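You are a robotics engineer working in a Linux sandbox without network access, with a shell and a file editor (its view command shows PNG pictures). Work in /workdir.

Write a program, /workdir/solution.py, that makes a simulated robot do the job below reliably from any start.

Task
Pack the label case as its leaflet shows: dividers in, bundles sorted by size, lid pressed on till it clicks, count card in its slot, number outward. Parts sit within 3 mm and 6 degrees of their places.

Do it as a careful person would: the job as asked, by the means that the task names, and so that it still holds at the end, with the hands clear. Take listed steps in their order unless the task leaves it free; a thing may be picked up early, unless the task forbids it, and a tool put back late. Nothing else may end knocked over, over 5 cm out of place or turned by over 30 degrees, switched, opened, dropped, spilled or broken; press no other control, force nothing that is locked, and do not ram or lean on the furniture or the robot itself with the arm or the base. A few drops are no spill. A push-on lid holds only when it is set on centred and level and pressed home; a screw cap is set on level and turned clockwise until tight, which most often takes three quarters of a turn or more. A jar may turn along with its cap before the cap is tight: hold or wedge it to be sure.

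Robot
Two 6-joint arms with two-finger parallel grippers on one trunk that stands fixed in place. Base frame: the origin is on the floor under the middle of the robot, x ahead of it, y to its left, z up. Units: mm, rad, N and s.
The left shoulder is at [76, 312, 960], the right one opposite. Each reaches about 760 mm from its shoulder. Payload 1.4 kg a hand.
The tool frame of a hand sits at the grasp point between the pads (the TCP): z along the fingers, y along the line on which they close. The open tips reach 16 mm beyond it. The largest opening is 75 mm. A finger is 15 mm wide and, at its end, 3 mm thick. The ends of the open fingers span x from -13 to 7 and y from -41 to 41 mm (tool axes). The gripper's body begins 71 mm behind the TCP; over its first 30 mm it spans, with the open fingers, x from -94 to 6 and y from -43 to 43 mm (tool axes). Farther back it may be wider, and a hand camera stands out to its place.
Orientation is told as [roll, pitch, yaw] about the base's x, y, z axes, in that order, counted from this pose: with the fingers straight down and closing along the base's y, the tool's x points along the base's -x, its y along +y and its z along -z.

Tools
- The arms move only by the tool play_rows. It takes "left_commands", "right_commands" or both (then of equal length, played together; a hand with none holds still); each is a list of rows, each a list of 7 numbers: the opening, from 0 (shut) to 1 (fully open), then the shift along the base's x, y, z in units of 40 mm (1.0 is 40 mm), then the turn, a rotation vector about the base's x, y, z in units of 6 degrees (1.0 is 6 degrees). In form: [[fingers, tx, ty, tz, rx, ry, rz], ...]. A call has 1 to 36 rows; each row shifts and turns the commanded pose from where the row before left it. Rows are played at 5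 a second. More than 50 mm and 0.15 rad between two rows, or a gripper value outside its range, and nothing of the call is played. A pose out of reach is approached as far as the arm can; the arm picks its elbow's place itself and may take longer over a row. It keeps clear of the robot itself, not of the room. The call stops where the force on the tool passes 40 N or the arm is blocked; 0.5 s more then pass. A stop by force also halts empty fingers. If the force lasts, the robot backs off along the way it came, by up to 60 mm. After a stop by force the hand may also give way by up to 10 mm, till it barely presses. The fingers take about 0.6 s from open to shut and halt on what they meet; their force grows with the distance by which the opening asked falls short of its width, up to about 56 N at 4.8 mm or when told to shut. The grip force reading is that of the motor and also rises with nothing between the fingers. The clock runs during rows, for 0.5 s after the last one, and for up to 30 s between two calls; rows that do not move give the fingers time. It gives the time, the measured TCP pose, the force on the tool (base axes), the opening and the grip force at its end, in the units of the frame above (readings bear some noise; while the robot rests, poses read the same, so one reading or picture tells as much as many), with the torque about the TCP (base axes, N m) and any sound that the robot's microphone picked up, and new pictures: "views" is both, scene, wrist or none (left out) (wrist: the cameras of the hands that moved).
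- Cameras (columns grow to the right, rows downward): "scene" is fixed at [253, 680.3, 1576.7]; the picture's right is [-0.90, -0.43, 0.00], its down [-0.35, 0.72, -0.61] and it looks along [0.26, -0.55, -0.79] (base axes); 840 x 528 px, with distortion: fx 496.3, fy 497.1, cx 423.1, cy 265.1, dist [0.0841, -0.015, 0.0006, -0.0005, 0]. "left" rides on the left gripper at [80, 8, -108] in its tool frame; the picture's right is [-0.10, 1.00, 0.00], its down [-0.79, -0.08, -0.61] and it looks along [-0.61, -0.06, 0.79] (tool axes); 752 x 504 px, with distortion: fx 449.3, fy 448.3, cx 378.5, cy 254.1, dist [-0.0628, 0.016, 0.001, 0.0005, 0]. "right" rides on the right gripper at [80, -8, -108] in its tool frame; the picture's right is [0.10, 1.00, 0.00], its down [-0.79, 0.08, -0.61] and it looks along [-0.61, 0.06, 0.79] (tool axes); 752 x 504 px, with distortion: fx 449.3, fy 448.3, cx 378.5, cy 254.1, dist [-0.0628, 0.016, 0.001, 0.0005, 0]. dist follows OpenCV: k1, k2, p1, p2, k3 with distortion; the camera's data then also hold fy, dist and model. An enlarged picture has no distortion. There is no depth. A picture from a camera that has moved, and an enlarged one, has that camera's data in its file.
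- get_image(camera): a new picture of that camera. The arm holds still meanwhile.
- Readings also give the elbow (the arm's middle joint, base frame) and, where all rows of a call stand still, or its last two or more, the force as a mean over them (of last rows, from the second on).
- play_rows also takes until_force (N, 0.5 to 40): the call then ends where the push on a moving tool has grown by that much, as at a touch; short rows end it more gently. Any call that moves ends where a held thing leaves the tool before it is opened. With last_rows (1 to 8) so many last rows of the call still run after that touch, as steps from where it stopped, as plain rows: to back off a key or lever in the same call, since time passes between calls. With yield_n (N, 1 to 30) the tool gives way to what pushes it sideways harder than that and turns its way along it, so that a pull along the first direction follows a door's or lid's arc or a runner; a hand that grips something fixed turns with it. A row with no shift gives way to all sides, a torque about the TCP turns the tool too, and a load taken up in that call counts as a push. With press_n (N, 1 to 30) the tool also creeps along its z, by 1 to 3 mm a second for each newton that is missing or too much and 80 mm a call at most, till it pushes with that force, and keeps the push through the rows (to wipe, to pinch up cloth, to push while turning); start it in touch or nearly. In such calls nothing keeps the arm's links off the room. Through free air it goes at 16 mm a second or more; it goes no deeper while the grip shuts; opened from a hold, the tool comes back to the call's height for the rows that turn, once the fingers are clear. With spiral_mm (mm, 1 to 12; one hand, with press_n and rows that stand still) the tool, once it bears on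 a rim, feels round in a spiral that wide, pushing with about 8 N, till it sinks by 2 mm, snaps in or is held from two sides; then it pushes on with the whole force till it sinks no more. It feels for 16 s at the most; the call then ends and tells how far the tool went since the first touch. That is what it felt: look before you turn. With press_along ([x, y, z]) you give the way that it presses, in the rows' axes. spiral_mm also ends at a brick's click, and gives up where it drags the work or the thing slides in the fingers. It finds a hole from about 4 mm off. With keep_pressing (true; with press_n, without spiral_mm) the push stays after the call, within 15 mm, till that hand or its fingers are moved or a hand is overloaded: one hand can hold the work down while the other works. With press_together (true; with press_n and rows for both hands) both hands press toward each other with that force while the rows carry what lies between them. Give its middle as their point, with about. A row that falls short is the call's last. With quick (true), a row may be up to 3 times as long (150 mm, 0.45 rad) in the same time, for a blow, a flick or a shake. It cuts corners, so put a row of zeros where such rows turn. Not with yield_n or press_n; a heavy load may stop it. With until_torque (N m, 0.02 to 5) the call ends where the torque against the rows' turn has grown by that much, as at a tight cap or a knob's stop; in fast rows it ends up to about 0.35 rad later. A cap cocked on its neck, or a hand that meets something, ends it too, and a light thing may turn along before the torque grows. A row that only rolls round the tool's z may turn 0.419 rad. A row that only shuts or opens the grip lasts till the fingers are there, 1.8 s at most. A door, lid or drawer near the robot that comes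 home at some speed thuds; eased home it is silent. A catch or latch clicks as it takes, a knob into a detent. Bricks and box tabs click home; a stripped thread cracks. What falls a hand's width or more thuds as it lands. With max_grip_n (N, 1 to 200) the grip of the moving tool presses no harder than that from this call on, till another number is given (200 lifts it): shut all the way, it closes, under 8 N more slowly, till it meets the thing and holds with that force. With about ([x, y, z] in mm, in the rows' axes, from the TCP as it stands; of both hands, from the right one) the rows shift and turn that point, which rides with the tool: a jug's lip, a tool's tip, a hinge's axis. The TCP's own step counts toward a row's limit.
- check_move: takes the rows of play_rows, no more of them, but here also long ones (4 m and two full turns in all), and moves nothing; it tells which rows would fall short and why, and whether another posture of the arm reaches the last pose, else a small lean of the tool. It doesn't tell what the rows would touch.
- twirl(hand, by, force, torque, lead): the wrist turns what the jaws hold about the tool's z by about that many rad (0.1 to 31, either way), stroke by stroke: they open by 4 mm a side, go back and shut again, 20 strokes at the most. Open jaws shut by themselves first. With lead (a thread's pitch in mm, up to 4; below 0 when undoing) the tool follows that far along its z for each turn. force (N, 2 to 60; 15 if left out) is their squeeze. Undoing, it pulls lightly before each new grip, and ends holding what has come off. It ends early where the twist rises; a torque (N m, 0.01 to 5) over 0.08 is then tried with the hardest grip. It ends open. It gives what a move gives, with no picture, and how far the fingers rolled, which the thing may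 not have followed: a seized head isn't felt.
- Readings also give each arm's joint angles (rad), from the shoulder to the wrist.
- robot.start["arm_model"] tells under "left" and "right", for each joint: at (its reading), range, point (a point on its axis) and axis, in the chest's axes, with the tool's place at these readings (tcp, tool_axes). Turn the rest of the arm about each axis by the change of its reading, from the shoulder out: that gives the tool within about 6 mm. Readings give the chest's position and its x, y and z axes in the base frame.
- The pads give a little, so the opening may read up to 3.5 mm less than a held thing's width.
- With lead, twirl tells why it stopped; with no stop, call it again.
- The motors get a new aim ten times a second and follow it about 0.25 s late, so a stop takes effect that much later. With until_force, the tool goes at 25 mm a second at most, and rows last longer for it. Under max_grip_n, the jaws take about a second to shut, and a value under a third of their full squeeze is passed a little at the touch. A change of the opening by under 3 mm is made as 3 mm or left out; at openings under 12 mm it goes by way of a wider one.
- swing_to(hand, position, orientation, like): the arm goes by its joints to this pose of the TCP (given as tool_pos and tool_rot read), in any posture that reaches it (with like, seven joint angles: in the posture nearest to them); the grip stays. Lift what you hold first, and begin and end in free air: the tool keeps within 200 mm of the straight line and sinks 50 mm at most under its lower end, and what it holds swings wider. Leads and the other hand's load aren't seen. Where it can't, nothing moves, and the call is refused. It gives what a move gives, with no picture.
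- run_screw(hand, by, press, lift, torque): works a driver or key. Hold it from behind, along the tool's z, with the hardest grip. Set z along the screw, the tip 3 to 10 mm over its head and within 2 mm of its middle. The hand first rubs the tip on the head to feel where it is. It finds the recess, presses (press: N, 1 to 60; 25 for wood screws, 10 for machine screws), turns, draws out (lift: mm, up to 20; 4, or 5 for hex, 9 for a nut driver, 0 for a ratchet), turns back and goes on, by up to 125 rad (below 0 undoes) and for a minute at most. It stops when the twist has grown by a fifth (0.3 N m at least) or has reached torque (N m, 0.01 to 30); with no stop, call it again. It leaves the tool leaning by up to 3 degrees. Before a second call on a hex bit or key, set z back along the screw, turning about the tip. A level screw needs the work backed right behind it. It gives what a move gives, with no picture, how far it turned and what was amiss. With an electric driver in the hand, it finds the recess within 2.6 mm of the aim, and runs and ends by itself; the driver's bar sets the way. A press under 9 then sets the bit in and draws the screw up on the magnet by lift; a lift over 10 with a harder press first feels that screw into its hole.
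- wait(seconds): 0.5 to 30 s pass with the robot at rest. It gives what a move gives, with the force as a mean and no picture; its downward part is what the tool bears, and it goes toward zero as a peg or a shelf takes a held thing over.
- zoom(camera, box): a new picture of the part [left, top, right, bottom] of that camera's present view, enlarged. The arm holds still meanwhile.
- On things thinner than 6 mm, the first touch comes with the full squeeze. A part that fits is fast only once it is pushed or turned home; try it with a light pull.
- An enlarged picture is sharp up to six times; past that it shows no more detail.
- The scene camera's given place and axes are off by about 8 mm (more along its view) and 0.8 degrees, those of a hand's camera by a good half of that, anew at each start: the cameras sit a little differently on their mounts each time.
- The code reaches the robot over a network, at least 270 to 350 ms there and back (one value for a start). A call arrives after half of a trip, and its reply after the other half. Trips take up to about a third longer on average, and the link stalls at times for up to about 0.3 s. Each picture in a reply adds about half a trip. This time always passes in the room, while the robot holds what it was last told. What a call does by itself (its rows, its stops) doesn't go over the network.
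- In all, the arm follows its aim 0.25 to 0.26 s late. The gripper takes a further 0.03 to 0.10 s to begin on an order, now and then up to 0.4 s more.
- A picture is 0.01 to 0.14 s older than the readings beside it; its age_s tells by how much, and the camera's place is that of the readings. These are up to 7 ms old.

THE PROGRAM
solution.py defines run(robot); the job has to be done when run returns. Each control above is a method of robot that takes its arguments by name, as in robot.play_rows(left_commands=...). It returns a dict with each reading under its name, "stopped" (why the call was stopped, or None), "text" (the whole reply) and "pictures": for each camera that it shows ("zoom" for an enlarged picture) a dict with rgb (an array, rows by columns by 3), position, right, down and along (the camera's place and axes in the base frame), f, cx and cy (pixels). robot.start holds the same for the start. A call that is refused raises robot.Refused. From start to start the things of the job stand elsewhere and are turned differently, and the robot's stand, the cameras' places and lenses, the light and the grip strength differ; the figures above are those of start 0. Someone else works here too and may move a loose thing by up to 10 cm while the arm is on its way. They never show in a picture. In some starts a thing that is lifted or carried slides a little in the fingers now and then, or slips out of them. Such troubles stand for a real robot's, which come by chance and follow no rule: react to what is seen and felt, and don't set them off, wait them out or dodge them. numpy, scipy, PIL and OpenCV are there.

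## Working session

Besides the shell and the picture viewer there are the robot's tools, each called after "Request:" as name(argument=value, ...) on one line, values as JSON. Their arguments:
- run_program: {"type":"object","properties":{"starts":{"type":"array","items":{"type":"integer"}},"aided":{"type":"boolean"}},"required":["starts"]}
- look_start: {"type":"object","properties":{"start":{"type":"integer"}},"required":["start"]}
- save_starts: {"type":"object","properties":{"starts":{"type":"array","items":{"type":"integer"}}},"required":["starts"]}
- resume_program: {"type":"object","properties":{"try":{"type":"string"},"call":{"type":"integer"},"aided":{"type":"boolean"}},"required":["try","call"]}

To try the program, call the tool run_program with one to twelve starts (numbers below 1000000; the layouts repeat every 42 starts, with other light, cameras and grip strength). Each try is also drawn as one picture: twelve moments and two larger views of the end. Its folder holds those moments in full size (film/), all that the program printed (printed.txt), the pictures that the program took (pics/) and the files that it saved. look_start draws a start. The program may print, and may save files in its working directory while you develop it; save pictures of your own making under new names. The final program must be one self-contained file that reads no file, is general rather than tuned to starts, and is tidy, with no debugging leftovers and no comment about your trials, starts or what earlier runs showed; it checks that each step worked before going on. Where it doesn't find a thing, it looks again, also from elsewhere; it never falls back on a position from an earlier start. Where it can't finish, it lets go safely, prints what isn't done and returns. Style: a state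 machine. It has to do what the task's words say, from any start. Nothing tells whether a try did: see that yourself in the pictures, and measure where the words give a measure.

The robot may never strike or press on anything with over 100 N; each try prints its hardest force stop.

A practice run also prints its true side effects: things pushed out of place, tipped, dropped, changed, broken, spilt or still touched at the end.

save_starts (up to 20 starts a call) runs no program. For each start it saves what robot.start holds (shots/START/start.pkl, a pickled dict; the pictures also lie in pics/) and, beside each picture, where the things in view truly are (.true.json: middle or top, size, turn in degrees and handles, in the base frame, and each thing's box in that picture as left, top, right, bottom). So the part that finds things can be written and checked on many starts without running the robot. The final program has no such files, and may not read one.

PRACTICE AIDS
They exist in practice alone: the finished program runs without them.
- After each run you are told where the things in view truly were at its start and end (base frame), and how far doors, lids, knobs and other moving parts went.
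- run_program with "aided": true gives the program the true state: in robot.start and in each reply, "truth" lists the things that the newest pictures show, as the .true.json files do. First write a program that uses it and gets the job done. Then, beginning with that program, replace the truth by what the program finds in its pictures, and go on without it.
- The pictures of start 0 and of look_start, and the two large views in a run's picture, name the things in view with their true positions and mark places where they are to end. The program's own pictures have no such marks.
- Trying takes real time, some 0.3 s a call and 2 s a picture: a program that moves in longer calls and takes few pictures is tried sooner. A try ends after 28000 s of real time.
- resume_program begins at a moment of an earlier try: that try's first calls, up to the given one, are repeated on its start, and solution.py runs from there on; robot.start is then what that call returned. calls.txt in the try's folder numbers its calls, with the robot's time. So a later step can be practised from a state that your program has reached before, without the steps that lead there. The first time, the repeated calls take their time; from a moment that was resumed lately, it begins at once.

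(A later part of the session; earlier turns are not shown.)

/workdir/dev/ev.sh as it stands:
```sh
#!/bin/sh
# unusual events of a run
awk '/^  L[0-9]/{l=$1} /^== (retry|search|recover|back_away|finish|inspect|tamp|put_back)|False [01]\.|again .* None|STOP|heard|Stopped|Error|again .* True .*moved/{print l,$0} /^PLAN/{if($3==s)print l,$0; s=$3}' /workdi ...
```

Request:
run_program(starts=[47,54,42,44,45,48,43,56], aided=true)

```text
start 47: the program ran to its end; ended at 990 s after 604 calls; force stops 0; side effects: none; picture: runs/036_start47/film.png
truly, at the start (base frame, mm): divider middle [700.0, 345.0, 753.0], turned 0.0 degrees; divider middle [645.0, 345.0, 753.0], turned 0.0 degrees; xxl label bundle middle [446.0, 384.0, 752.0], turned -52.0 degrees; xxxl label bundle middle [442.0, 262.0, 752.0], turned 94.0 degrees; xl label bundle middle [458.0, 205.0, 752.0], turned -85.0 degrees; xxxl label bundle middle [444.0, 142.0, 752.0], turned -177.0 degrees; xxxl label bundle middle [452.0, -5.0, 752.0], turned -83.0 degrees; xxl label bundle middle [428.0, -92.0, 752.0], turned 102.0 degrees; xl label bundle middle [480.0, -206.0, 752.0], turned -122.0 degrees; xxxl label bundle middle [510.0, -119.0, 752.0], turned 120.0 degrees; xxl label bundle middle [643.0, -141.0, 752.0], turned 92.0 degrees; count card middle [590.0, 345.0, 760.0], turned -90.0 degrees; case lid middle [550.0, 100.0, 764.0], turned -90.0 degrees; small square tray middle [520.0, -390.0, 741.0], turned -90.0 degrees; spare label bundle middle [485.0, -278.0, 742.0], turned -84.0 degrees; thread reel middle [565.0, -280.0, 757.0], turned 90.0 degrees
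truly, at the end (base frame, mm): divider middle [672.0, 176.0, 757.0], turned -90.0 degrees; divider middle [673.0, 80.0, 757.0], turned -90.0 degrees; xxl label bundle middle [672.0, 128.0, 756.0], turned -90.0 degrees; xxxl label bundle middle [672.0, 60.0, 756.0], turned 90.0 degrees; xl label bundle middle [672.0, 196.0, 756.0], turned -90.0 degrees; xxxl label bundle middle [673.0, 4.0, 756.0], turned -90.0 degrees; xxxl label bundle middle [672.0, 32.0, 756.0], turned -90.0 degrees; xxl label bundle middle [671.0, 156.0, 756.0], turned 91.0 degrees; xl label bundle middle [671.0, 224.0, 756.0], turned -90.0 degrees; xxxl label bundle middle [674.0, -25.0, 756.0], turned 90.0 degrees; xxl label bundle middle [671.0, 100.0, 756.0], turned 90.0 degrees; count card middle [622.0, -16.0, 764.0], turned -90.0 degrees; case lid middle [672.0, 100.0, 773.0], turned -90.0 degrees; small square tray middle [520.0, -390.0, 741.0], turned -90.0 degrees; spare label bundle middle [485.0, -278.0, 742.0], turned -84.0 degrees; thread reel middle [565.0, -280.0, 757.0], turned 90.0 degrees
The case is packed. [1, 2, 1, 1, 1, 1, 2, 1, 1, 1, 1, 7, 1]

start 54: the program ran to its end; ended at 454 s after 249 calls; force stops 0; side effects: none; picture: runs/036_start54/film.png
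truly, at the start (base frame, mm): divider middle [700.0, 295.0, 753.0], turned 0.0 degrees; divider middle [645.0, 295.0, 753.0], turned 0.0 degrees; xxl label bundle middle [438.0, 330.0, 752.0], turned -44.0 degrees; xxxl label bundle middle [482.0, 222.0, 752.0], turned -77.0 degrees; xl label bundle middle [422.0, 157.0, 752.0], turned 127.0 degrees; xxxl label bundle middle [452.0, 85.0, 752.0], turned -95.0 degrees; xxxl label bundle middle [414.0, -54.0, 751.0], turned -68.0 degrees; xxl label bundle middle [395.0, -106.0, 744.0], turned -26.0 degrees; xl label bundle middle [434.0, -182.0, 752.0], turned -118.0 degrees; xxxl label bundle middle [536.0, -208.0, 752.0], turned 2.0 degrees; xxl label bundle middle [626.0, -183.0, 752.0], turned 146.0 degrees; count card middle [590.0, 295.0, 760.0], turned -90.0 degrees; case lid middle [558.0, 97.0, 764.0], turned 92.0 degrees; l label bundle middle [458.0, 15.0, 752.0], turned -94.0 degrees; spare label bundle middle [485.0, -328.0, 742.0], turned -84.0 degrees; thread reel middle [565.0, -330.0, 757.0], turned 90.0 degrees
truly, at the end (base frame, mm): divider middle [631.0, 295.0, 749.0], turned 0.0 degrees; divider middle [623.0, 65.0, 757.0], turned -89.0 degrees; xxl label bundle middle [437.0, 330.0, 752.0], turned -44.0 degrees; xxxl label bundle middle [481.0, 222.0, 752.0], turned -77.0 degrees; xl label bundle middle [421.0, 157.0, 752.0], turned 127.0 degrees; xxxl label bundle middle [451.0, 85.0, 752.0], turned -95.0 degrees; xxxl label bundle middle [413.0, -54.0, 750.0], turned -68.0 degrees; xxl label bundle middle [395.0, -106.0, 744.0], turned -26.0 degrees; xl label bundle middle [434.0, -182.0, 752.0], turned -118.0 degrees; xxxl label bundle middle [536.0, -208.0, 752.0], turned 2.0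 degrees; xxl label bundle middle [626.0, -183.0, 752.0], turned 146.0 degrees; count card middle [589.0, 295.0, 760.0], turned -90.0 degrees; case lid middle [517.0, 24.0, 764.0], turned 90.0 degrees; small square tray middle [520.0, -440.0, 741.0], turned -90.0 degrees; spare label bundle middle [485.0, -328.0, 742.0], turned -84.0 degrees; thread reel middle [565.0, -330.0, 757.0], turned 90.0 degrees
Not done: divider, xl, xl, xxl, xxl, xxl, xxxl, xxxl, xxxl, xxxl, lid, card, putting the case back [3, 15, 0, 0, 0, 0, 0, 0, 0, 0, 0, 0, 0]

start 42: the program ran to its end; ended at 1019 s after 581 calls; force stops 0; side effects: none; picture: runs/036_start42/film.png
truly, at the start (base frame, mm): divider middle [650.0, 245.0, 753.0], turned 0.0 degrees; divider middle [595.0, 245.0, 753.0], turned 0.0 degrees; xxl label bundle middle [423.0, 282.0, 752.0], turned -73.0 degrees; xxxl label bundle middle [402.0, 175.0, 752.0], turned -83.0 degrees; xl label bundle middle [388.0, 116.0, 752.0], turned -27.0 degrees; xxxl label bundle middle [414.0, 19.0, 752.0], turned 25.0 degrees; xxxl label bundle middle [419.0, -89.0, 752.0], turned 157.0 degrees; xxl label bundle middle [408.0, -175.0, 752.0], turned -99.0 degrees; xl label bundle middle [374.0, -314.0, 752.0], turned 36.0 degrees; xxxl label bundle middle [531.0, -212.0, 752.0], turned -127.0 degrees; xxl label bundle middle [592.0, -223.0, 752.0], turned 14.0 degrees; count card middle [540.0, 245.0, 760.0], turned -90.0 degrees; case lid middle [500.0, 0.0, 764.0], turned -90.0 degrees; l label bundle middle [408.0, -35.0, 752.0], turned -94.0 degrees; green work board middle [535.0, 0.0, 740.0], turned -90.0 degrees; spare label bundle middle [435.0, -378.0, 742.0], turned -84.0 degrees
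truly, at the end (base frame, mm): divider middle [625.0, 76.0, 757.0], turned 90.0 degrees; divider middle [625.0, -20.0, 757.0], turned 90.0 degrees; xxl label bundle middle [626.0, 57.0, 756.0], turned -90.0 degrees; xxxl label bundle middle [624.0, -40.0, 756.0], turned -90.0 degrees; xl label bundle middle [625.0, 96.0, 756.0], turned -89.0 degrees; xxxl label bundle middle [623.0, -97.0, 756.0], turned -90.0 degrees; xxxl label bundle middle [624.0, -125.0, 756.0], turned 90.0 degrees; xxl label bundle middle [624.0, 29.0, 756.0], turned -90.0 degrees; xl label bundle middle [625.0, 126.0, 756.0], turned 89.0 degrees; xxxl label bundle middle [625.0, -68.0, 756.0], turned -90.0 degrees; xxl label bundle middle [624.0, 0.0, 756.0], turned 90.0 degrees; count card middle [573.0, -117.0, 764.0], turned -90.0 degrees; case lid middle [625.0, 0.0, 773.0], turned -90.0 degrees; small square tray middle [470.0, -490.0, 741.0], turned -90.0 degrees; spare label bundle middle [435.0, -378.0, 742.0], turned -84.0 degrees; thread reel middle [515.0, -380.0, 757.0], turned 90.0 degrees
The case is packed. [1, 1, 1, 1, 1, 1, 1, 1, 2, 1, 1, 7, 1]

start 44: the program ran to its end; ended at 1010 s after 572 calls; force stops 0; side effects: none; picture: runs/036_start44/film.png
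truly, at the start (base frame, mm): divider middle [650.0, 145.0, 753.0], turned 0.0 degrees; divider middle [595.0, 145.0, 753.0], turned 0.0 degrees; xxl label bundle middle [374.0, 145.0, 752.0], turned -111.0 degrees; xxxl label bundle middle [475.0, 106.0, 752.0], turned 75.0 degrees; xl label bundle middle [376.0, 11.0, 752.0], turned 166.0 degrees; xxxl label bundle middle [423.0, -71.0, 752.0], turned -119.0 degrees; xxxl label bundle middle [371.0, -205.0, 752.0], turned 7.0 degrees; xxl label bundle middle [435.0, -262.0, 752.0], turned -168.0 degrees; xl label bundle middle [381.0, -408.0, 752.0], turned -102.0 degrees; xxxl label bundle middle [493.0, -312.0, 752.0], turned -142.0 degrees; xxl label bundle middle [560.0, -304.0, 752.0], turned 26.0 degrees; count card middle [540.0, 145.0, 760.0], turned -90.0 degrees; case lid middle [500.0, -100.0, 764.0], turned -90.0 degrees; l label bundle middle [408.0, -135.0, 752.0], turned -94.0 degrees; square mast middle [647.0, 560.0, 840.0], turned -90.0 degrees; green work board middle [535.0, -100.0, 740.0], turned -90.0 degrees
truly, at the end (base frame, mm): divider middle [625.0, -21.0, 757.0], turned 90.0 degrees; divider middle [625.0, -117.0, 757.0], turned 90.0 degrees; xxl label bundle middle [624.0, -40.0, 756.0], turned -90.0 degrees; xxxl label bundle middle [625.0, -223.0, 756.0], turned 90.0 degrees; xl label bundle middle [625.0, -1.0, 756.0], turned -90.0 degrees; xxxl label bundle middle [625.0, -194.0, 756.0], turned -90.0 degrees; xxxl label bundle middle [625.0, -137.0, 756.0], turned -89.0 degrees; xxl label bundle middle [625.0, -97.0, 756.0], turned -89.0 degrees; xl label bundle middle [624.0, 29.0, 756.0], turned -90.0 degrees; xxxl label bundle middle [625.0, -166.0, 756.0], turned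 -89.0 degrees; xxl label bundle middle [626.0, -68.0, 756.0], turned 91.0 degrees; count card middle [576.0, -214.0, 764.0], turned -90.0 degrees; case lid middle [625.0, -97.0, 773.0], turned -89.0 degrees; spare label bundle middle [435.0, -478.0, 742.0], turned -84.0 degrees; small square tray middle [470.0, -590.0, 741.0], turned -90.0 degrees; thread reel middle [515.0, -480.0, 757.0], turned 90.0 degrees
The case is packed. [2, 1, 1, 1, 1, 1, 1, 1, 1, 1, 1, 7, 1]

start 45: the program ran to its end; ended at 942 s after 513 calls; force stops 0; side effects: none; picture: runs/036_start45/film.png
truly, at the start (base frame, mm): divider middle [650.0, 295.0, 753.0], turned 0.0 degrees; divider middle [595.0, 295.0, 753.0], turned 0.0 degrees; xxl label bundle middle [440.0, 295.0, 752.0], turned -92.0 degrees; xxxl label bundle middle [402.0, 225.0, 752.0], turned -83.0 degrees; xl label bundle middle [408.0, 155.0, 752.0], turned -85.0 degrees; xxxl label bundle middle [415.0, 101.0, 752.0], turned -70.0 degrees; xxxl label bundle middle [393.0, -95.0, 752.0], turned 158.0 degrees; xxl label bundle middle [431.0, -166.0, 752.0], turned -92.0 degrees; xl label bundle middle [371.0, -239.0, 752.0], turned -19.0 degrees; xxxl label bundle middle [513.0, -202.0, 752.0], turned 83.0 degrees; xxl label bundle middle [588.0, -185.0, 752.0], turned 35.0 degrees; count card middle [540.0, 295.0, 760.0], turned -90.0 degrees; case lid middle [500.0, 50.0, 764.0], turned -90.0 degrees; l label bundle middle [408.0, 15.0, 752.0], turned -94.0 degrees; spare label bundle middle [435.0, -328.0, 742.0], turned -84.0 degrees; green work board middle [535.0, 50.0, 740.0], turned -90.0 degrees
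truly, at the end (base frame, mm): divider middle [626.0, 128.0, 757.0], turned -90.0 degrees; divider middle [625.0, 32.0, 757.0], turned -90.0 degrees; xxl label bundle middle [624.0, 109.0, 756.0], turned -90.0 degrees; xxxl label bundle middle [624.0, 12.0, 756.0], turned -90.0 degrees; xl label bundle middle [626.0, 148.0, 756.0], turned -90.0 degrees; xxxl label bundle middle [624.0, -45.0, 756.0], turned -90.0 degrees; xxxl label bundle middle [624.0, -16.0, 756.0], turned 90.0 degrees; xxl label bundle middle [625.0, 80.0, 756.0], turned -90.0 degrees; xl label bundle middle [626.0, 176.0, 756.0], turned 91.0 degrees; xxxl label bundle middle [624.0, -74.0, 756.0], turned 90.0 degrees; xxl label bundle middle [625.0, 51.0, 756.0], turned 90.0 degrees; count card middle [574.0, -65.0, 764.0], turned -90.0 degrees; case lid middle [625.0, 51.0, 773.0], turned -90.0 degrees; small square tray middle [470.0, -440.0, 741.0], turned -90.0 degrees; spare label bundle middle [435.0, -328.0, 742.0], turned -84.0 degrees; thread reel middle [515.0, -330.0, 757.0], turned 90.0 degrees
The case is packed. [1, 1, 1, 1, 1, 1, 1, 1, 1, 1, 1, 6, 1]

start 48: the program ran to its end; ended at 741 s after 410 calls; force stops 0; side effects: none; picture: runs/036_start48/film.png
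truly, at the start (base frame, mm): divider middle [600.0, 295.0, 753.0], turned 0.0 degrees; divider middle [545.0, 295.0, 753.0], turned 0.0 degrees; xxl label bundle middle [434.0, 363.0, 752.0], turned -148.0 degrees; xxxl label bundle middle [352.0, 225.0, 752.0], turned -83.0 degrees; xl label bundle middle [304.0, 169.0, 748.0], turned 30.0 degrees; xxxl label bundle middle [375.0, 90.0, 752.0], turned -129.0 degrees; xxxl label bundle middle [332.0, -47.0, 752.0], turned 57.0 degrees; xxl label bundle middle [419.0, -139.0, 752.0], turned -95.0 degrees; xl label bundle middle [321.0, -194.0, 752.0], turned 145.0 degrees; xxxl label bundle middle [487.0, -192.0, 752.0], turned 174.0 degrees; xxl label bundle middle [556.0, -206.0, 752.0], turned -144.0 degrees; count card middle [490.0, 295.0, 760.0], turned -90.0 degrees; case lid middle [450.0, 50.0, 764.0], turned -90.0 degrees; l label bundle middle [358.0, 15.0, 752.0], turned -94.0 degrees; square mast middle [597.0, 710.0, 840.0], turned -90.0 degrees; green work board middle [485.0, 50.0, 740.0], turned -90.0 degrees
truly, at the end (base frame, mm): divider middle [577.0, 127.0, 757.0], turned -90.0 degrees; divider middle [577.0, 30.0, 757.0], turned -90.0 degrees; xxl label bundle middle [577.0, 107.0, 756.0], turned 90.0 degrees; xxxl label bundle middle [578.0, 10.0, 756.0], turned -91.0 degrees; xl label bundle middle [576.0, 175.0, 756.0], turned 90.0 degrees; xxxl label bundle middle [577.0, -46.0, 756.0], turned 90.0 degrees; xxxl label bundle middle [576.0, -18.0, 756.0], turned 90.0 degrees; xxl label bundle middle [576.0, 79.0, 756.0], turned -90.0 degrees; xl label bundle middle [578.0, 146.0, 756.0], turned -90.0 degrees; xxxl label bundle middle [576.0, -75.0, 756.0], turned 90.0 degrees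; xxl label bundle middle [578.0, 50.0, 756.0], turned -90.0 degrees; count card middle [490.0, 295.0, 760.0], turned -90.0 degrees; case lid middle [450.0, 50.0, 764.0], turned -90.0 degrees; small square tray middle [420.0, -440.0, 741.0], turned -90.0 degrees; spare label bundle middle [385.0, -328.0, 742.0], turned -84.0 degrees; thread reel middle [465.0, -330.0, 757.0], turned 90.0 degrees
Not done: divider, lid, card [16, 1, 1, 2, 1, 1, 1, 1, 1, 1, 1, 0, 0]

start 43: the program ran to its end; ended at 1147 s after 527 calls; force stops 0; side effects: none; picture: runs/036_start43/film.png
truly, at the start (base frame, mm): divider middle [550.0, 295.0, 753.0], turned 0.0 degrees; divider middle [495.0, 295.0, 753.0], turned 0.0 degrees; xxl label bundle middle [342.0, 333.0, 752.0], turned 125.0 degrees; xxxl label bundle middle [351.0, 268.0, 752.0], turned -110.0 degrees; xl label bundle middle [308.0, 155.0, 752.0], turned -85.0 degrees; xxxl label bundle middle [272.0, 104.0, 752.0], turned -95.0 degrees; xxxl label bundle middle [316.0, -70.0, 752.0], turned -129.0 degrees; xxl label bundle middle [308.0, -125.0, 752.0], turned -99.0 degrees; xl label bundle middle [353.0, -269.0, 752.0], turned -135.0 degrees; xxxl label bundle middle [398.0, -144.0, 752.0], turned 76.0 degrees; xxl label bundle middle [476.0, -234.0, 752.0], turned -32.0 degrees; count card middle [440.0, 295.0, 760.0], turned -90.0 degrees; case lid middle [400.0, 50.0, 764.0], turned -90.0 degrees; l label bundle middle [308.0, 15.0, 752.0], turned -94.0 degrees; green work board middle [435.0, 50.0, 740.0], turned -90.0 degrees; spare label bundle middle [335.0, -328.0, 742.0], turned -84.0 degrees
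truly, at the end (base frame, mm): divider middle [527.0, 127.0, 757.0], turned -90.0 degrees; divider middle [528.0, 30.0, 757.0], turned 90.0 degrees; xxl label bundle middle [527.0, 107.0, 756.0], turned 90.0 degrees; xxxl label bundle middle [528.0, 11.0, 756.0], turned -89.0 degrees; xl label bundle middle [526.0, 146.0, 756.0], turned -90.0 degrees; xxxl label bundle middle [527.0, -76.0, 756.0], turned 89.0 degrees; xxxl label bundle middle [527.0, -47.0, 756.0], turned 90.0 degrees; xxl label bundle middle [527.0, 79.0, 756.0], turned -90.0 degrees; xl label bundle middle [527.0, 174.0, 756.0], turned -90.0 degrees; xxxl label bundle middle [527.0, -18.0, 756.0], turned 90.0 degrees; xxl label bundle middle [527.0, 50.0, 756.0], turned -90.0 degrees; count card middle [440.0, 295.0, 760.0], turned -90.0 degrees; case lid middle [377.0, 42.0, 763.0], turned -90.0 degrees; small square tray middle [370.0, -440.0, 741.0], turned -90.0 degrees; spare label bundle middle [335.0, -328.0, 742.0], turned -84.0 degrees; thread reel middle [415.0, -330.0, 757.0], turned 90.0 degrees
Not done: lid, card [1, 1, 1, 1, 1, 1, 1, 1, 1, 1, 1, 12, 0]

start 56: the program ran to its end; ended at 684 s after 364 calls; force stops 0; side effects: none; picture: runs/036_start56/film.png
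truly, at the start (base frame, mm): divider middle [500.0, 295.0, 753.0], turned 0.0 degrees; divider middle [445.0, 295.0, 753.0], turned 0.0 degrees; xxl label bundle middle [327.0, 353.0, 752.0], turned 122.0 degrees; xxxl label bundle middle [312.0, 237.0, 752.0], turned -169.0 degrees; xl label bundle middle [258.0, 155.0, 752.0], turned -85.0 degrees; xxxl label bundle middle [252.0, 85.0, 752.0], turned -95.0 degrees; xxxl label bundle middle [252.0, -55.0, 752.0], turned -83.0 degrees; xxl label bundle middle [307.0, -134.0, 752.0], turned -59.0 degrees; xl label bundle middle [329.0, -256.0, 752.0], turned -6.0 degrees; xxxl label bundle middle [384.0, -159.0, 752.0], turned -166.0 degrees; xxl label bundle middle [417.0, -228.0, 752.0], turned 126.0 degrees; count card middle [390.0, 295.0, 760.0], turned -90.0 degrees; case lid middle [350.0, 50.0, 764.0], turned -90.0 degrees; l label bundle middle [258.0, 15.0, 752.0], turned -94.0 degrees; green work board middle [385.0, 50.0, 740.0], turned -90.0 degrees; label case middle [463.0, 50.0, 748.0], turned -90.0 degrees
truly, at the end (base frame, mm): divider middle [477.0, 127.0, 757.0], turned -90.0 degrees; divider middle [476.0, 30.0, 757.0], turned -90.0 degrees; xxl label bundle middle [477.0, 79.0, 756.0], turned 90.0 degrees; xxxl label bundle middle [476.0, 11.0, 756.0], turned -90.0 degrees; xl label bundle middle [476.0, 147.0, 756.0], turned -90.0 degrees; xxxl label bundle middle [476.0, -45.0, 756.0], turned -90.0 degrees; xxxl label bundle middle [477.0, -75.0, 756.0], turned -90.0 degrees; xxl label bundle middle [477.0, 107.0, 756.0], turned 90.0 degrees; xl label bundle middle [476.0, 175.0, 756.0], turned 90.0 degrees; xxxl label bundle middle [476.0, -17.0, 756.0], turned -90.0 degrees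; xxl label bundle middle [476.0, 50.0, 756.0], turned 90.0 degrees; count card middle [390.0, 295.0, 760.0], turned -90.0 degrees; case lid middle [396.0, 41.0, 771.0], turned -90.0 degrees; small square tray middle [320.0, -440.0, 741.0], turned -90.0 degrees; thread reel middle [365.0, -330.0, 757.0], turned 90.0 degrees; spare label bundle middle [285.0, -328.0, 742.0], turned -84.0 degrees
Not done: lid, card [1, 1, 1, 1, 1, 1, 1, 1, 1, 1, 1, 2, 0]
```

```bash
cd /workdir/dev && cp good_033.py ../solution.py; sh ev.sh 036_start48 150 | head -14; grep -n "again divider" ../runs/036_start48/out.txt | sed -E 's/ +/ /g' | cut -c1-170 | head -14; echo; sh ev.sh 036_start54 150 | head -24
```

```text
L7 == search #18 
L7 PLAN step 0 divider at [-33 245 13] left w 2 gap 7 pack cost 1 grip [0 -24 0] skew 0
L31 PLAN step 3 xl at [-272 119 8] left w 27 gap 7 pack cost 1 grip [0 -12 0] skew 0
L114 == inspect #332 
L117 again divider False 0.00/96 at [-2 -20 22] [-23 13 -13] ERR [-2 -0 5]
L118 again divider False 0.00/47 at [-2 -21 22] [-23 13 -13] ERR [-2 -1 5]
L119 PLAN step 0 divider at [-3 -21 30] left w 46 gap 7 pack cost 7 grip [-0 21 90] skew 0
L120 == back_away #350 
L121 PLAN step 0 divider at [-1 -18 39] left w 46 gap 7 pack cost 9 grip [0 -36 -90] skew 0
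L122 again divider False 0.00/62 at [-0 -18 39] [-18 3 -1] ERR [-0 1 22]
L122 == search #355 
L124 PLAN step 0 divider at [-64 -110 13] left w 46 gap 7 pack cost 8 grip [0 -39 -90] skew 0
L125 == back_away #365 
L126 PLAN step 0 divider at [-61 -111 14] left w 46 gap 7 pack cost 11 grip [0 -39 -90] skew 0
79: again divider True 0.85/74 at [-32.6 245. 13. ] [ 0. 0. 90.] moved [0. 0. 0.] [0. 0. 0.] ERR [0. 0. 0.]
108: again divider True 0.85/48 at [ -0.24 -20.85 16.99] [-0. 0. -1.] moved [ 0.43 0.03 -0.01] [-0.1 0.1 -0.8] ERR [ 1.4 -0.9 -0. ]
114: again divider True 0.83/66 at [ 22.4 245. 13. ] [ 0. 0. 90.] moved [0. 0. 0.] [0. 0. 0.] ERR [0. 0. 0.]
139: again divider True 0.73/49 at [-1.17 76.33 17. ] [-0. -0. 0.] moved [-0.45 0.1 -0. ] [-0.1 -0. 0.3] ERR [ 0.4 -0.7 -0. ]
507: again divider True 0.89/101 at [ -0.82 -21.31 23.89] [-8. 17. -2.] moved [ 0. -0.68 6.89] [-7.3 16.7 -1. ] ERR [-0.2 -1.3 6.9]
510: again divider True 0.73/56 at [ -2.51 -20.24 22.34] [-23. 13. -13.] moved [-1.66 1.05 -1.55] [-14.9 -1.6 -7. ] ERR [-1.9 -0.2 5.3]
513: again divider False 0.00/96 at [ -2.69 -20.72 22.34] [-23. 13. -13.] moved [0. 0. 0.] [0. 0. 0.] ERR [-2.1 -0.7 5.3]
516: again divider False 0.00/47 at [ -2.79 -21.5 22.34] [-23. 13. -13.] moved [0. 0. 0.] [0. 0. 0.] ERR [-2.2 -1.5 5.3]
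517: again divider True 0.92/66 at [-1.16 75.17 16.99] [ 0. 0. -0.] moved [-0. 0.24 -0.01] [ 0.1 0. -0.1] ERR [ 0.4 -0.8 -0. ]
544: again divider True 0.80/54 at [ -2.84 -20.75 29.56] [-23. 2. -1.] moved [0.44 0.65 7.23] [ -1.3 -11.4 12.3] ERR [-2.2 -0.7 12.6]
550: again divider True 0.82/73 at [ -1.54 -18.53 27.53] [-24. 3. -1.] moved [-0.03 1.71 -2.03] [-1.1 1.6 -0. ] ERR [-0.9 1.5 10.5]
569: again divider False 0.00/62 at [ -0.72 -18.82 39.25] [-18. 3. -1.] moved [0. 0. 0.] [0. 0. 0.] ERR [-0.1 1.2 22.3]
581: again divider True 0.80/65 at [ -65.92 -113.7 13.19] [-7. -0. 91.] moved [-2.41 -3.85 0.19] [ 0.4 -7.3 0.6] ERR [-65.3 -93.7 -3.8]
599: again divider True 0.70/46 at [ -60.84 -113.61 13.42] [-13. 1. 89.] moved [ 0.31 -2.92 -0.83] [3.4 1.4 1.9] ERR [-60.2 -93.6 -3.6]

L7 == search #18 
L7 PLAN step 0 lid at [-119 47 12] left w 56 gap 7 slide cost -31 grip [0 -24 0] skew 0
L9 PLAN step 0 case at [-0 0 0] left w 3 gap 7 slide cost 3 grip [0 -42 0] skew 0
L11 PLAN step 0 divider at [-33 245 13] left w 2 gap 7 pack cost 12 grip [0 -36 0] skew 20
L12 #54 t138 l n5 g0 d [-0 0 18] w 0 0  STOP  5 (left hand): the held thing left the tool; the commanded pose is now the measured one EXTRA {'stopped 
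L19 again divider False 0.00/48 at [-54 14 17 ] [0 0 1] ERR [-20 -230 4 ]
L20 again divider False 0.00/72 at [-54 13 17 ] [0 0 1] ERR [-20 -231 4 ]
L21 again divider False 0.00/36 at [-54 13 17 ] [0 0 1] ERR [-20 -231 4 ]
L21 == search #83 
L22 PLAN step 0 divider at [22 245 13] left w 46 gap 7 relay cost 27 grip [0 -45 -90] skew 0
L23 again divider None 1.00/12 at [22 245 13 ] [0 0 90] ERR [2 -1 0]
L30 == retry #109 
L37 == retry #128 
L38 == retry #132 
L45 == retry #151 
L48 == retry #162 
L52 == retry #175 
L55 == retry #186 
L60 PLAN step 0 divider at [-33 245 13] left w 2 gap 7 pack cost 16 grip [0 -33 0] skew 20
L65 == search #232 
L66 again divider False 0.08/36 at [-11 267 1 ] [90 -0 91] ERR [34 22 -7]
L66 == search #234 
L67 == search #236 
L68 == search #238 
```

```bash
cd /workdir; ls dev; cmp solution.py dev/good_033.py && echo same; wc -l dev/src/*.py; cat dev/src/70_packer.py
```

```text
P1.pkl
V.pkl
V2.pkl
__pycache__
a1.py
a2.py
a3.py
b1.py
ba.pkl
ba0.py
ba1.py
ba_model.py
ba_out.pkl
build.sh
c1.py
c2.py
c3.py
c4.py
cal0.py
cal1.py
cal2.py
cnt.py
d1.py
d2.py
d3.py
dbg.py
drop_lid.txt
drop_lid2.txt
e034.txt
e1.py
e2.py
ed.py
ev.sh
ex.py
ex2.py
f0.py
f1.py
f2.py
f3.py
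faces.pkl
found.pkl
good_024.py
good_025.py
good_026.py
good_032.py
good_033.py
hl.py
kin.py
l1.pkl
l1.py
l2.py
l3.py
l4.py
leaf.py
lg.py
lid1.pkl
live
live.sh
m2.py
m3.py
meas.py
misses.pkl
mont.py
p1.py
packer.py
plot.py
q.py
r1.py
rp.py
s1.py
s2.py
s2.sh
seg.sh
self.pkl
self2.pkl
sh.sh
sl.py
sl2.py
src
src_bak1
src_bak10
src_bak2
src_bak3
src_bak4
src_bak5
src_bak6
src_bak7
src_bak8
src_bak9
stub.py
t1.py
t2.py
t3.py
t4.py
t4.sh
t5.py
t6.py
t7.py
t8.py
tab.py
top.py
tr.py
u1.py
u2.py
u3.py
u4.py
u5.py
u6.py
v1.py
v10.py
v11.py
v12.py
v13.py
v14.py
v15.py
v16.py
v17.py
v18.py
v19.py
v2.py
v3.py
v4.py
v5.py
v6.py
v7.py
v8.py
v9.py
vis0.py
w1.py
w2.py
w3.py
w4.py
wrap.py
z1.py
z2.py
z3.py
z4.py
z5.py
z6.py
z7.py
z8.py
z9.py
same
   73 dev/src/10_geometry.py
  162 dev/src/20_parts.py
  336 dev/src/30_vision.py
  213 dev/src/40_arm.py
  268 dev/src/50_workplace.py
  293 dev/src/60_planning.py
  484 dev/src/70_packer.py
 1829 total
# ------------------------------------------------------------------------------ state machine

SURVEY_SPOTS = dict(left=[(-15, 190), (-110, 290), (-240, 250), (-235, 70)],
                    right=[(-40, -130), (-90, -280), (-240, -265), (-235, -80)])
GRIP_FORCE = dict.fromkeys(SIZES, 35) | dict(divider=200, card=200, lid=200, case=200)
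LIGHT_GRIP, TIGHTENED_GRIP, PRESS_FORCE = 9, 45, 26
PECKS = [(0, 0, 0), (-1.5, 0, 0), (1.5, 0, 0), (0, -1.2, 0), (0, 1.2, 0), (-3, 0, 0), (3, 0, 0)]
# From this height above its place, a thing is past all that it could land on.
HOME_FROM = dict.fromkeys(SIZES, 9.0) | dict(divider=7.5, card=5.0, lid=4.0)
SHAKE = np.diff([(r * np.cos(a), r * np.sin(a), 0, 0, 0, 0) for a, r in enumerate([0] + [2.5] * 7 + [4] * 7 + [0])], axis=0)
OVERVIEW = 0.25 * X - Z
TRIES_PER_STEP, LID_STEP = 14, len(STEPS) - 2


class Unfinished(Exception):
    """The job can't be carried on."""


class Slipped(Exception):
    """What the hand held has left it."""


class Blocked(Exception):
    """The arm was stopped on its way, or the case is not where it should be."""


class Packer:
    """Each state is a method that returns the next state."""

    def __init__(self, robot):
        self.robot, self.place = robot, Workplace()
        self.arms = [Arm(robot, "left"), Arm(robot, "right")]
        self.arm = self.step = self.plan = self.taken_from = None
        self.packed, self.tries, self.pecks = [None] * len(STEPS), [0] * len(STEPS), 0
        self.unsurveyed = [([arm], spot) for arm in self.arms[::-1] for spot in SURVEY_SPOTS[arm.side]]
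        self.index, self.chores = None, []
        self.parked, self.shunned = set(), []

    def run(self):
        state = self.locate
        try:
            while state:
                try:
                    state = state()
                except Slipped:
                    state = self.recover
                except Blocked:
                    state = self.retry if self.place.held else self.back_away
        except (Unfinished, self.robot.Refused) as trouble:
            print("Stopped:", trouble)
        self.finish()

    # States.

    def locate(self):
        """Finds the station roughly; if no camera shows it, the hands move apart and the cameras look again."""
        pictures = self.robot.start["pictures"]
        for _ in range(3):
            for view in [View(pictures["scene"])] + [arm.view_of(pictures[arm.side]) for arm in self.arms]:
                view.pose = pose(-BOARD_HEIGHT * Z) @ view.pose
                found = find_case(view, "station")
                if found:
                    for arm in self.arms:
                        arm.stand = inverse(pose(BOARD_HEIGHT * Z) @ found[0]) @ arm.foot
                    self.place.robot.pose = self.arms[0].robot_frame
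                    return self.survey
            for arm in self.arms:
                arm.move(pose((25, 60 * arm.outward, 0)) @ arm.tool)
            pictures = {name: self.robot.get_image(camera=name)["pictures"][name] for name in pictures}
        raise Unfinished("the case is not to be seen")

    def survey(self):
        arms, spot = self.unsurveyed.pop(0)
        self.take_stock(spot, arms)
        return self.choose

    def choose(self):
        """Plans the next move towards the first step that isn't done, after any chore that comes before it."""
        index = (self.packed + [None]).index(None)
        if self.unsurveyed:
            return self.survey
        if self.place.unread():
            return self.identify
        if self.place.lost:
            return self.search
        if index != self.index:
            self.index = index
            self.chores = self.slides() * (not 0 < index <= LID_STEP) + [self.inspect] * (index in (LID_STEP, len(STEPS)))
        if self.chores:
            return self.chores.pop(0)
        if index == len(STEPS):
            return None
        self.step, self.tries[index] = STEPS[index], self.tries[index] + 1
        if self.tries[index] > TRIES_PER_STEP:
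            raise Unfinished(f"too many tries at the {self.step.kind}")
        loose = self.loose(self.step.kind)
        loose = [t for t in loose if self.place.in_case(t)] or loose
        for relays, limit in ((0, FAIR_COST), (12, 3 * FAIR_COST), (36, np.inf)):
            plans = [self.planner(t).transfer(t, self.step, relays) for t in loose]
            self.plan = min(plans, key=lambda plan: plan.cost, default=None)
            if self.plan and self.plan.cost < limit:
                return self.approach
        self.chores, self.unsurveyed = self.slides(), [(self.arms, t.middle[:2]) for t in loose]
        self.place.lost.append((self.step.kind, self.step.goal[:2, 3]))
        self.tries[index] += 1
        return self.search

    def make_way(self):
        lid = next(iter(self.loose("lid")), None)
        planner = self.planner(lid)
        return self.undertake(planner.lid_aside(lid)) if lid and planner.stretch(self.place.case.pose) > 25 else self.choose

    def fetch_case(self):
        planner = self.planner(self.place.case)
        return self.undertake(planner.case_nearer()) if planner.stretch(self.place.case.pose) > 5 else self.choose

    def present_slot(self):
        place, card = self.place, next(iter(self.loose("card")), None)
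        if not card or self.planner(card).transfer(card, STEPS[-1], 0).cost < 3.5:
            return self.choose
        return self.undertake(self.planner(place.case, card, *place.contents()).case_for_card(self.packed[-2], card))

    def return_case(self):
        if self.case_within(22, 0.2):
            return self.choose
        return self.undertake(self.planner(self.place.case, *self.place.contents()).case_home(self.packed[-2]))

    def search(self):
        """Looks where a thing was lost, and then farther and farther off while it is missing."""
        (kind, last), sight = self.place.lost.pop(), OVERVIEW + 0.4 * Y * (sum(self.tries) % 3 - 1)
        for spot in sorted(sum(SURVEY_SPOTS.values(), [last]), key=lambda other: length(other - last)):
            if self.place.lacks(kind):
                self.take_stock(spot, self.arms, sight, kind)
        return self.seek_fallen_lid if kind == "lid" and self.place.lacks(kind) else self.choose

    def seek_fallen_lid(self):
        spot, sights = apply(self.place.case.pose, (-70, 0, 30)), [OVERVIEW + side * Y for side in (-0.5, 0, 0.5)]
        self.place.add_fallen_lid([self.observe() for sight in sights if self.face(spot, self.arms, sight)])
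        return self.choose

    def identify(self):
        """A bundle that lies on its side is looked at aslant, to tell its size and which way to roll it."""
        place, thing = self.place, self.place.unread()[0]
        for sight in (thing.pose[:3, 2] - Z, -thing.pose[:3, 2] - Z):
            if not thing.print_seen and self.face(thing.middle, self.arms, sight, 230):
                view = self.observe()
                if thing.kind == UNKNOWN:
                    place.things.remove(thing)
                    place.add_patches(view)
                    if place.taken(thing.pose) or place.find_again(view, thing) is False:
                        break
                    place.things.append(thing)
                place.find_again(view, thing)
        thing.print_seen = True
        return self.choose

    def approach(self):
        plan, thing, place = self.plan, self.plan.thing, self.place
        planned = thing.pose
        self.travel(plan.arm, backed_off(planned @ plan.approach, 30), plan.width + 2 * plan.gap)
        view = self.observe()
        if thing is not place.case and not thing.packed and place.find_again(view, thing) is False:
            place.lose(thing, thing.middle)
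            return self.search
        change = difference(thing.pose, planned)
        unchanged = length(change[:3]) < 6 and length(change[3:]) < 0.15 and not place.add_patches(view)
        return self.grasp if unchanged else self.choose

    def grasp(self):
        plan, thing, arm, place = self.plan, self.plan.thing, self.arm, self.place
        thin, skew = thing.kind in PLATES, length(difference(plan.grip, plan.approach)[3:])
        by_edges, askew, wedged = thin and plan.width > 10, thin and skew > 0.15, thin and skew > 0.25
        tool = backed_off(thing.pose @ plan.approach, 3 * wedged)
        if not (self.reach(backed_off(tool, 22), 2.5) and self.reach(tool, 1.5, until_force=15)):
            return self.missed
        arm.set_fingers(0, max_grip_n=LIGHT_GRIP if by_edges or askew else GRIP_FORCE[thing.kind])
        if not max(plan.width - 4, 0.5) < arm.width < plan.width + 2.5 + 8 * skew:
            arm.set_fingers(max(arm.width, plan.width) + 2 * plan.gap)
            return self.missed
        if plan.deed == "slide":
            return self.slide
        off = difference(inverse(arm.tool) @ thing.pose, inverse(plan.approach)) * (1, 0, 1, 0, 1, 0)
        place.held, place.as_gripped, self.taken_from = thing, nudged(inverse(plan.grip if thin else plan.approach), off), thing.pose
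        place.in_hand, self.pecks, arm.clicked = place.as_gripped, 0, False
        arm.move(backed_off(arm.tool, 18), pace=4 if askew else 6)
        if wedged:
            arm.move(pose(20 * Z) @ arm.tool, pace=4)
            self.doubt_board()
        if askew and not by_edges:
            arm.set_fingers(0, max_grip_n=TIGHTENED_GRIP)
        return self.carry

    def missed(self):
        """Shuns a grip that failed. The lid is sought anew, as its long edges match even when it has been moved lengthwise."""
        thing = self.plan.thing
        self.shunned.append(thing.pose @ self.plan.approach)
        if thing in self.loose("lid"):
            self.place.lose(thing, thing.middle)
        return self.back_away

    def slide(self):
        arm, thing, place = self.arm, self.plan.thing, self.place
        start = arm.tool
        self.reach(self.plan.target @ inverse(thing.pose) @ start, 2.5)
        change = levelled(arm.tool @ inverse(start))
        self.let_go()
        self.doubt_board()
        if thing is place.case or thing.packed:
            place.move_case(change @ place.case.pose, start[:3, 3])
        else:
            thing.pose = change @ thing.pose
        self.take_stock(thing.middle[:2], [arm])
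        return self.choose

    def carry(self):
        place, plan = self.place, self.plan
        self.check_held()
        if plan.deed != "put back" and not self.feasible():
            return self.put_back
        self.travel(self.arm, self.aim(32 * Z))
        view = self.observe()
        if plan.deed == "pack":
            return self.insert if place.held_seen else self.put_back
        crowded = plan.deed == "relay" and any(length(t.middle - plan.target[:3, 3]) < 60 for t in place.add_patches(view))
        return self.put_back if crowded else self.insert if place.held.kind in PLATES else self.set_down

    def set_down(self):
        self.steer(6 * Z, 4.0)
        self.lower(0 * Z)
        return self.release

    def insert(self):
        kind, lean = self.step.kind, (self.plan.target @ self.plan.grip)[:3, 2] * (1, 1, 0)
        peck = levelled(self.plan.target)[:3, :3] @ PECKS[self.pecks % len(PECKS)] - lean
        if kind in SIZES:
            aside = np.sign(np.diff(BUNDLE_Y[kind])[0]) * 2.0 * Y
            stages = [(30 * Z + aside, 1.3), (21 * Z + aside, 3.0), (17 * Z + peck, 0.9)]
        else:
            stages = dict(divider=[(17 * Z + peck, 0.9)], card=[(15 * Z + peck, 0.8)], lid=[(28 * Z, 2.0), (15 * Z + peck, 1.0)])[kind]
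        for offset, tolerance in stages:
            self.steer(offset, tolerance)
        height = self.release_height()
        if height + self.lower(height * Z + peck) > max(height + 1.5, HOME_FROM[kind]):
            return self.retry
        return self.press if kind == "lid" else self.release

    def retry(self):
        if self.lid_home():
            return self.press
        self.pecks += 1
        spent = self.pecks > len(PECKS) * (self.plan.deed == "pack" or self.place.held.kind in PLATES)
        if spent and self.plan.deed == "put back":
            self.touch_down()
            return self.release
        self.arm.move(pose(15 * Z) @ self.arm.tool, pace=6)
        if spent:
            return self.put_back
        if self.plan.deed == "pack" and not self.place.case_seen and self.face(self.place.case.middle, [self.arm]):
            self.observe()
        return self.carry

    def put_back(self):
        self.shunned.append(self.aim(0 * Z))
        target = self.planner().refuge(self.plan, self.step, self.taken_from)
        self.plan, self.pecks = self.plan._replace(deed="put back", target=target), 0
        return self.carry

    def press(self):
        self.arm.play(np.zeros((15, 6)), press_n=PRESS_FORCE, press_along=[0, 0, -1])
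        self.arm.play(np.zeros((12, 6)), press_n=1, press_along=[0, 0, -1])
        self.arm.command = self.arm.reading
        return self.release if self.lid_home() else self.retry

    def release(self):
        thing = self.place.held
        self.let_go()
        if self.plan.deed == "pack":
            thing.pose = self.place.case.pose @ self.step.goal
        else:
            thing.pose = settled(thing, thing.pose, self.place.level_under(thing))
        return self.verify

    def verify(self):
        thing, step = self.plan.thing, self.step if self.plan.deed == "pack" else None
        if self.examine(thing, step, None if thing.kind in PLATES else self.observe()) is False:
            self.place.lose(thing, thing.middle)
            return self.search
        if step and self.seated(thing, step):
            thing.packed, self.packed[self.index] = True, thing
            thing.pose = thing.pose if thing.kind in SIZES else self.place.case.pose @ step.goal
        return self.choose

    def inspect(self):
        """Looks over all that is packed and uncovered; what has come out of place is to be done again."""
        if self.face(self.place.case.middle, self.arms):
            view, covered = self.observe(), LID_STEP if self.packed[LID_STEP] else 0
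            for index, thing in list(enumerate(self.packed))[covered:]:
                if thing and (self.examine(thing, STEPS[index], view) is False or not self.seated(thing, STEPS[index])):
                    thing.packed, self.packed[index] = False, None
        return self.choose

    def back_away(self):
        spot = self.arm.tool[:2, 3]
        self.arm.move(backed_off(self.arm.tool, 30), pace=8)
        self.unsurveyed.append(([self.arm], spot))
        return self.choose

    def recover(self):
        thing, self.place.held = self.place.held, None
        self.arm.move(backed_off(self.arm.tool, 30), pace=8)
        self.place.lose(thing, self.arm.tool[:3, 3])
        return self.seek_fallen_lid if thing.kind == "lid" else self.search

    def finish(self):
        if self.place.held:
            self.touch_down()
            self.let_go()
        for arm in self.arms * bool(self.arm):
            self.park(arm)
        left = [step.kind for step, thing in zip(STEPS, self.packed) if thing is None]
        left += ["putting the case back"] * (not self.case_within(45, 0.45))
        print("Not done: " + ", ".join(left) if left else "The case is packed.")

    # Actions that the states share.

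    def planner(self, *without):
        return Planner(self.place, self.arms, (self.place.held, *without), self.shunned)

    def loose(self, kind):
        return [t for t in self.place.things if t.kind == kind and not t.packed]

    def slides(self):
        """The chores that get the case to where the step needs it, each a few times over in case it is interrupted."""
        chores = ([self.make_way, self.fetch_case], [self.present_slot], [self.return_case])[max(self.index - LID_STEP, 0)]
        return [chore for chore in chores for _ in range(3)]

    def undertake(self, plan):
        self.plan, change = plan, difference(plan.target, plan.thing.pose)
        worthwhile = length(change[:3]) > 12 or length(change[3:]) > 0.1
        return self.approach if worthwhile and np.isfinite(plan.cost) else self.choose

    def feasible(self):
        """Whether the hand can reach the target and has room there, with the thing lying in it as it does."""
        tool, points = self.aim(15 * Z), hand_points(round(self.plan.width))
        return not self.arm.falls_short(tool) and self.planner().relief.room(tool[None], points)[0] > 0

    def case_within(self, distance, angle):
        away = difference(self.place.case.pose, pose())
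        return length(away[:3]) < distance and length(away[3:]) < angle

    def lid_home(self):
        return self.arm.clicked and self.place.held.kind == "lid"

    def doubt_board(self):
        for arm in self.arms:
            arm.doubt_stand()

    def observe(self):
        self.check_held()
        return self.place.observe(self.arm)

    def check_held(self):
        if self.place.held and self.arm.width < max(self.plan.width - 5, 0.4):
            raise Slipped

    def park(self, arm):
        if arm not in self.parked:
            aside = arm.robot_frame @ pose((290, 520 * arm.outward, 960)) @ FINGERS_DOWN
            arm.opening = WIDE_OPEN
            arm.move(*self.planner().path(arm, aside), pace=48)
            self.parked.add(arm)

    def travel(self, arm, tool, opening=WIDE_OPEN):
        for other in self.arms:
            if other is not arm:
                self.park(other)
        self.arm, arm.opening = arm, 0 if self.place.held else min(opening, WIDE_OPEN)
        self.parked.discard(arm)
        for _ in range(4):
            if arm.move(*self.planner().path(arm, tool), pace=32 if self.place.held else 48):
                return
            self.check_held()
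            if not arm.stretched:
                break
        raise Blocked

    def face(self, spot, arms, sight=OVERVIEW, distance=290):
        """Takes a hand camera to where it shows a spot; whether there is such a place."""
        found = self.planner().viewpoint(arms, spot, sight, distance)
        if found:
            self.travel(*found)
        return bool(found)

    def take_stock(self, spot, arms, sight=OVERVIEW, sought=None):
        if self.face((*spot, 10), arms, sight):
            self.place.take_stock(self.observe(), sought)

    def examine(self, thing, step, view):
        """Finds a thing again in a view, and from closer ones until it shows, seated if a step is given."""
        found = view and self.place.find_again(view, thing)
        across = thing.pose[:3, 1] * np.sign(thing.pose[:3, 1] @ (X - self.arm.outward * Y))
        for sight in (across - Z, X - Z, OVERVIEW):
            if found and (not step or self.seated(thing, step)):
                break
            if self.face(thing.middle, [self.arm], sight, 210):
                found = self.place.find_again(self.observe(), thing)
        return found

    def reach(self, tool, tolerance, **options):
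        """Moves the tool to a pose, by its readings; whether it got there."""
        for _ in range(4):
            if length(difference(tool, self.arm.tool)[:3]) < tolerance:
                return True
            if not self.arm.move(tool, pace=6, **options) and not self.arm.stretched:
                return False
        return length(difference(tool, self.arm.tool)[:3]) < 2 * tolerance

    def touch_down(self):
        self.arm.move(pose((BENCH - self.arm.tool[2, 3]) * Z) @ self.arm.tool, pace=2.5, until_force=12)

    def let_go(self):
        self.arm.set_fingers(max(self.plan.width + 5, 13))
        self.place.held = None
        self.arm.move(backed_off(self.arm.tool, 15), pace=6)
        self.arm.move(backed_off(self.arm.tool, 35), pace=18)

    def target(self):
        return self.place.case.pose @ self.plan.target if self.plan.deed == "pack" else self.plan.target

    def aim(self, offset):
        """The tool pose that has the held thing at its target plus an offset."""
        return pose(self.place.case.pose[:3, :3] @ offset) @ self.target() @ inverse(self.place.in_hand)

    def steer(self, offset, tolerance):
        """Brings the held thing to its target plus an offset, by sight; whether it got there."""
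        held = self.place.held
        corners = CORNERS[CORNERS[:, 2] < 0] * held.half
        for _ in range(5):
            astray = length((self.aim(offset) - self.arm.tool)[:2, 3]) > 20
            if astray or not self.feasible() or self.plan.deed == "pack" and not self.place.case_seen:
                raise Blocked
            self.arm.move(self.aim(offset), pace=4, touching=True)
            if self.arm.lag[2] > 5.5 or self.lid_home():
                raise Blocked
            self.arm.learn_lag()
            self.observe()
            miss = apply(held.pose, corners) - apply(self.aim(offset) @ self.place.in_hand, corners)
            if np.abs(miss[:, :2]).max() < tolerance and abs(miss[:, 2].mean()) < 2.5:
                return True
        return False

    def lower(self, offset):
        """Lowers the held thing in short steps towards its target plus an offset, shaking it once if it catches.

        Returns how far above that it stops.
        """
        arm, goal, shakes = self.arm, self.aim(offset), [SHAKE] * (self.place.held.kind not in SIZES)
        for _ in range(14):
            above, lag = arm.tool[2, 3] - goal[2, 3], arm.lag[2]
            if lag > 4 and above > 5 and shakes:
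                arm.play(shakes.pop())
            elif lag > 4 or above < 0.7:
                break
            else:
                arm.move(pose((above - lag - np.clip(above, 1, 3)) * Z) @ goal, touching=True)
            self.check_held()
        self.observe()
        return above

    def release_height(self):
        """The least height above its place at which the fingers can open without touching anything."""
        heights = np.linspace(0, RELEASE_HEIGHT[self.step.kind], 12)[2:]
        tools = pose(heights[:, None] * Z) @ self.aim(0 * Z)
        room = self.planner().relief.room(tools, hand_points(max(self.plan.width + 5, 13)))
        return min(heights[room >= 2], default=heights[-1])

    def seated(self, thing, step):
        misses = difference(thing.pose, self.place.case.pose @ step.goal @ thing.twins())
        play = (4.8, 4.8, 3.2) if thing.kind in PLATES else 3.2
        return length(misses[0, :3] / play) < 1 and length(misses[:, 3:]).min() < 0.11


def run(robot):
    Packer(robot).run()
```

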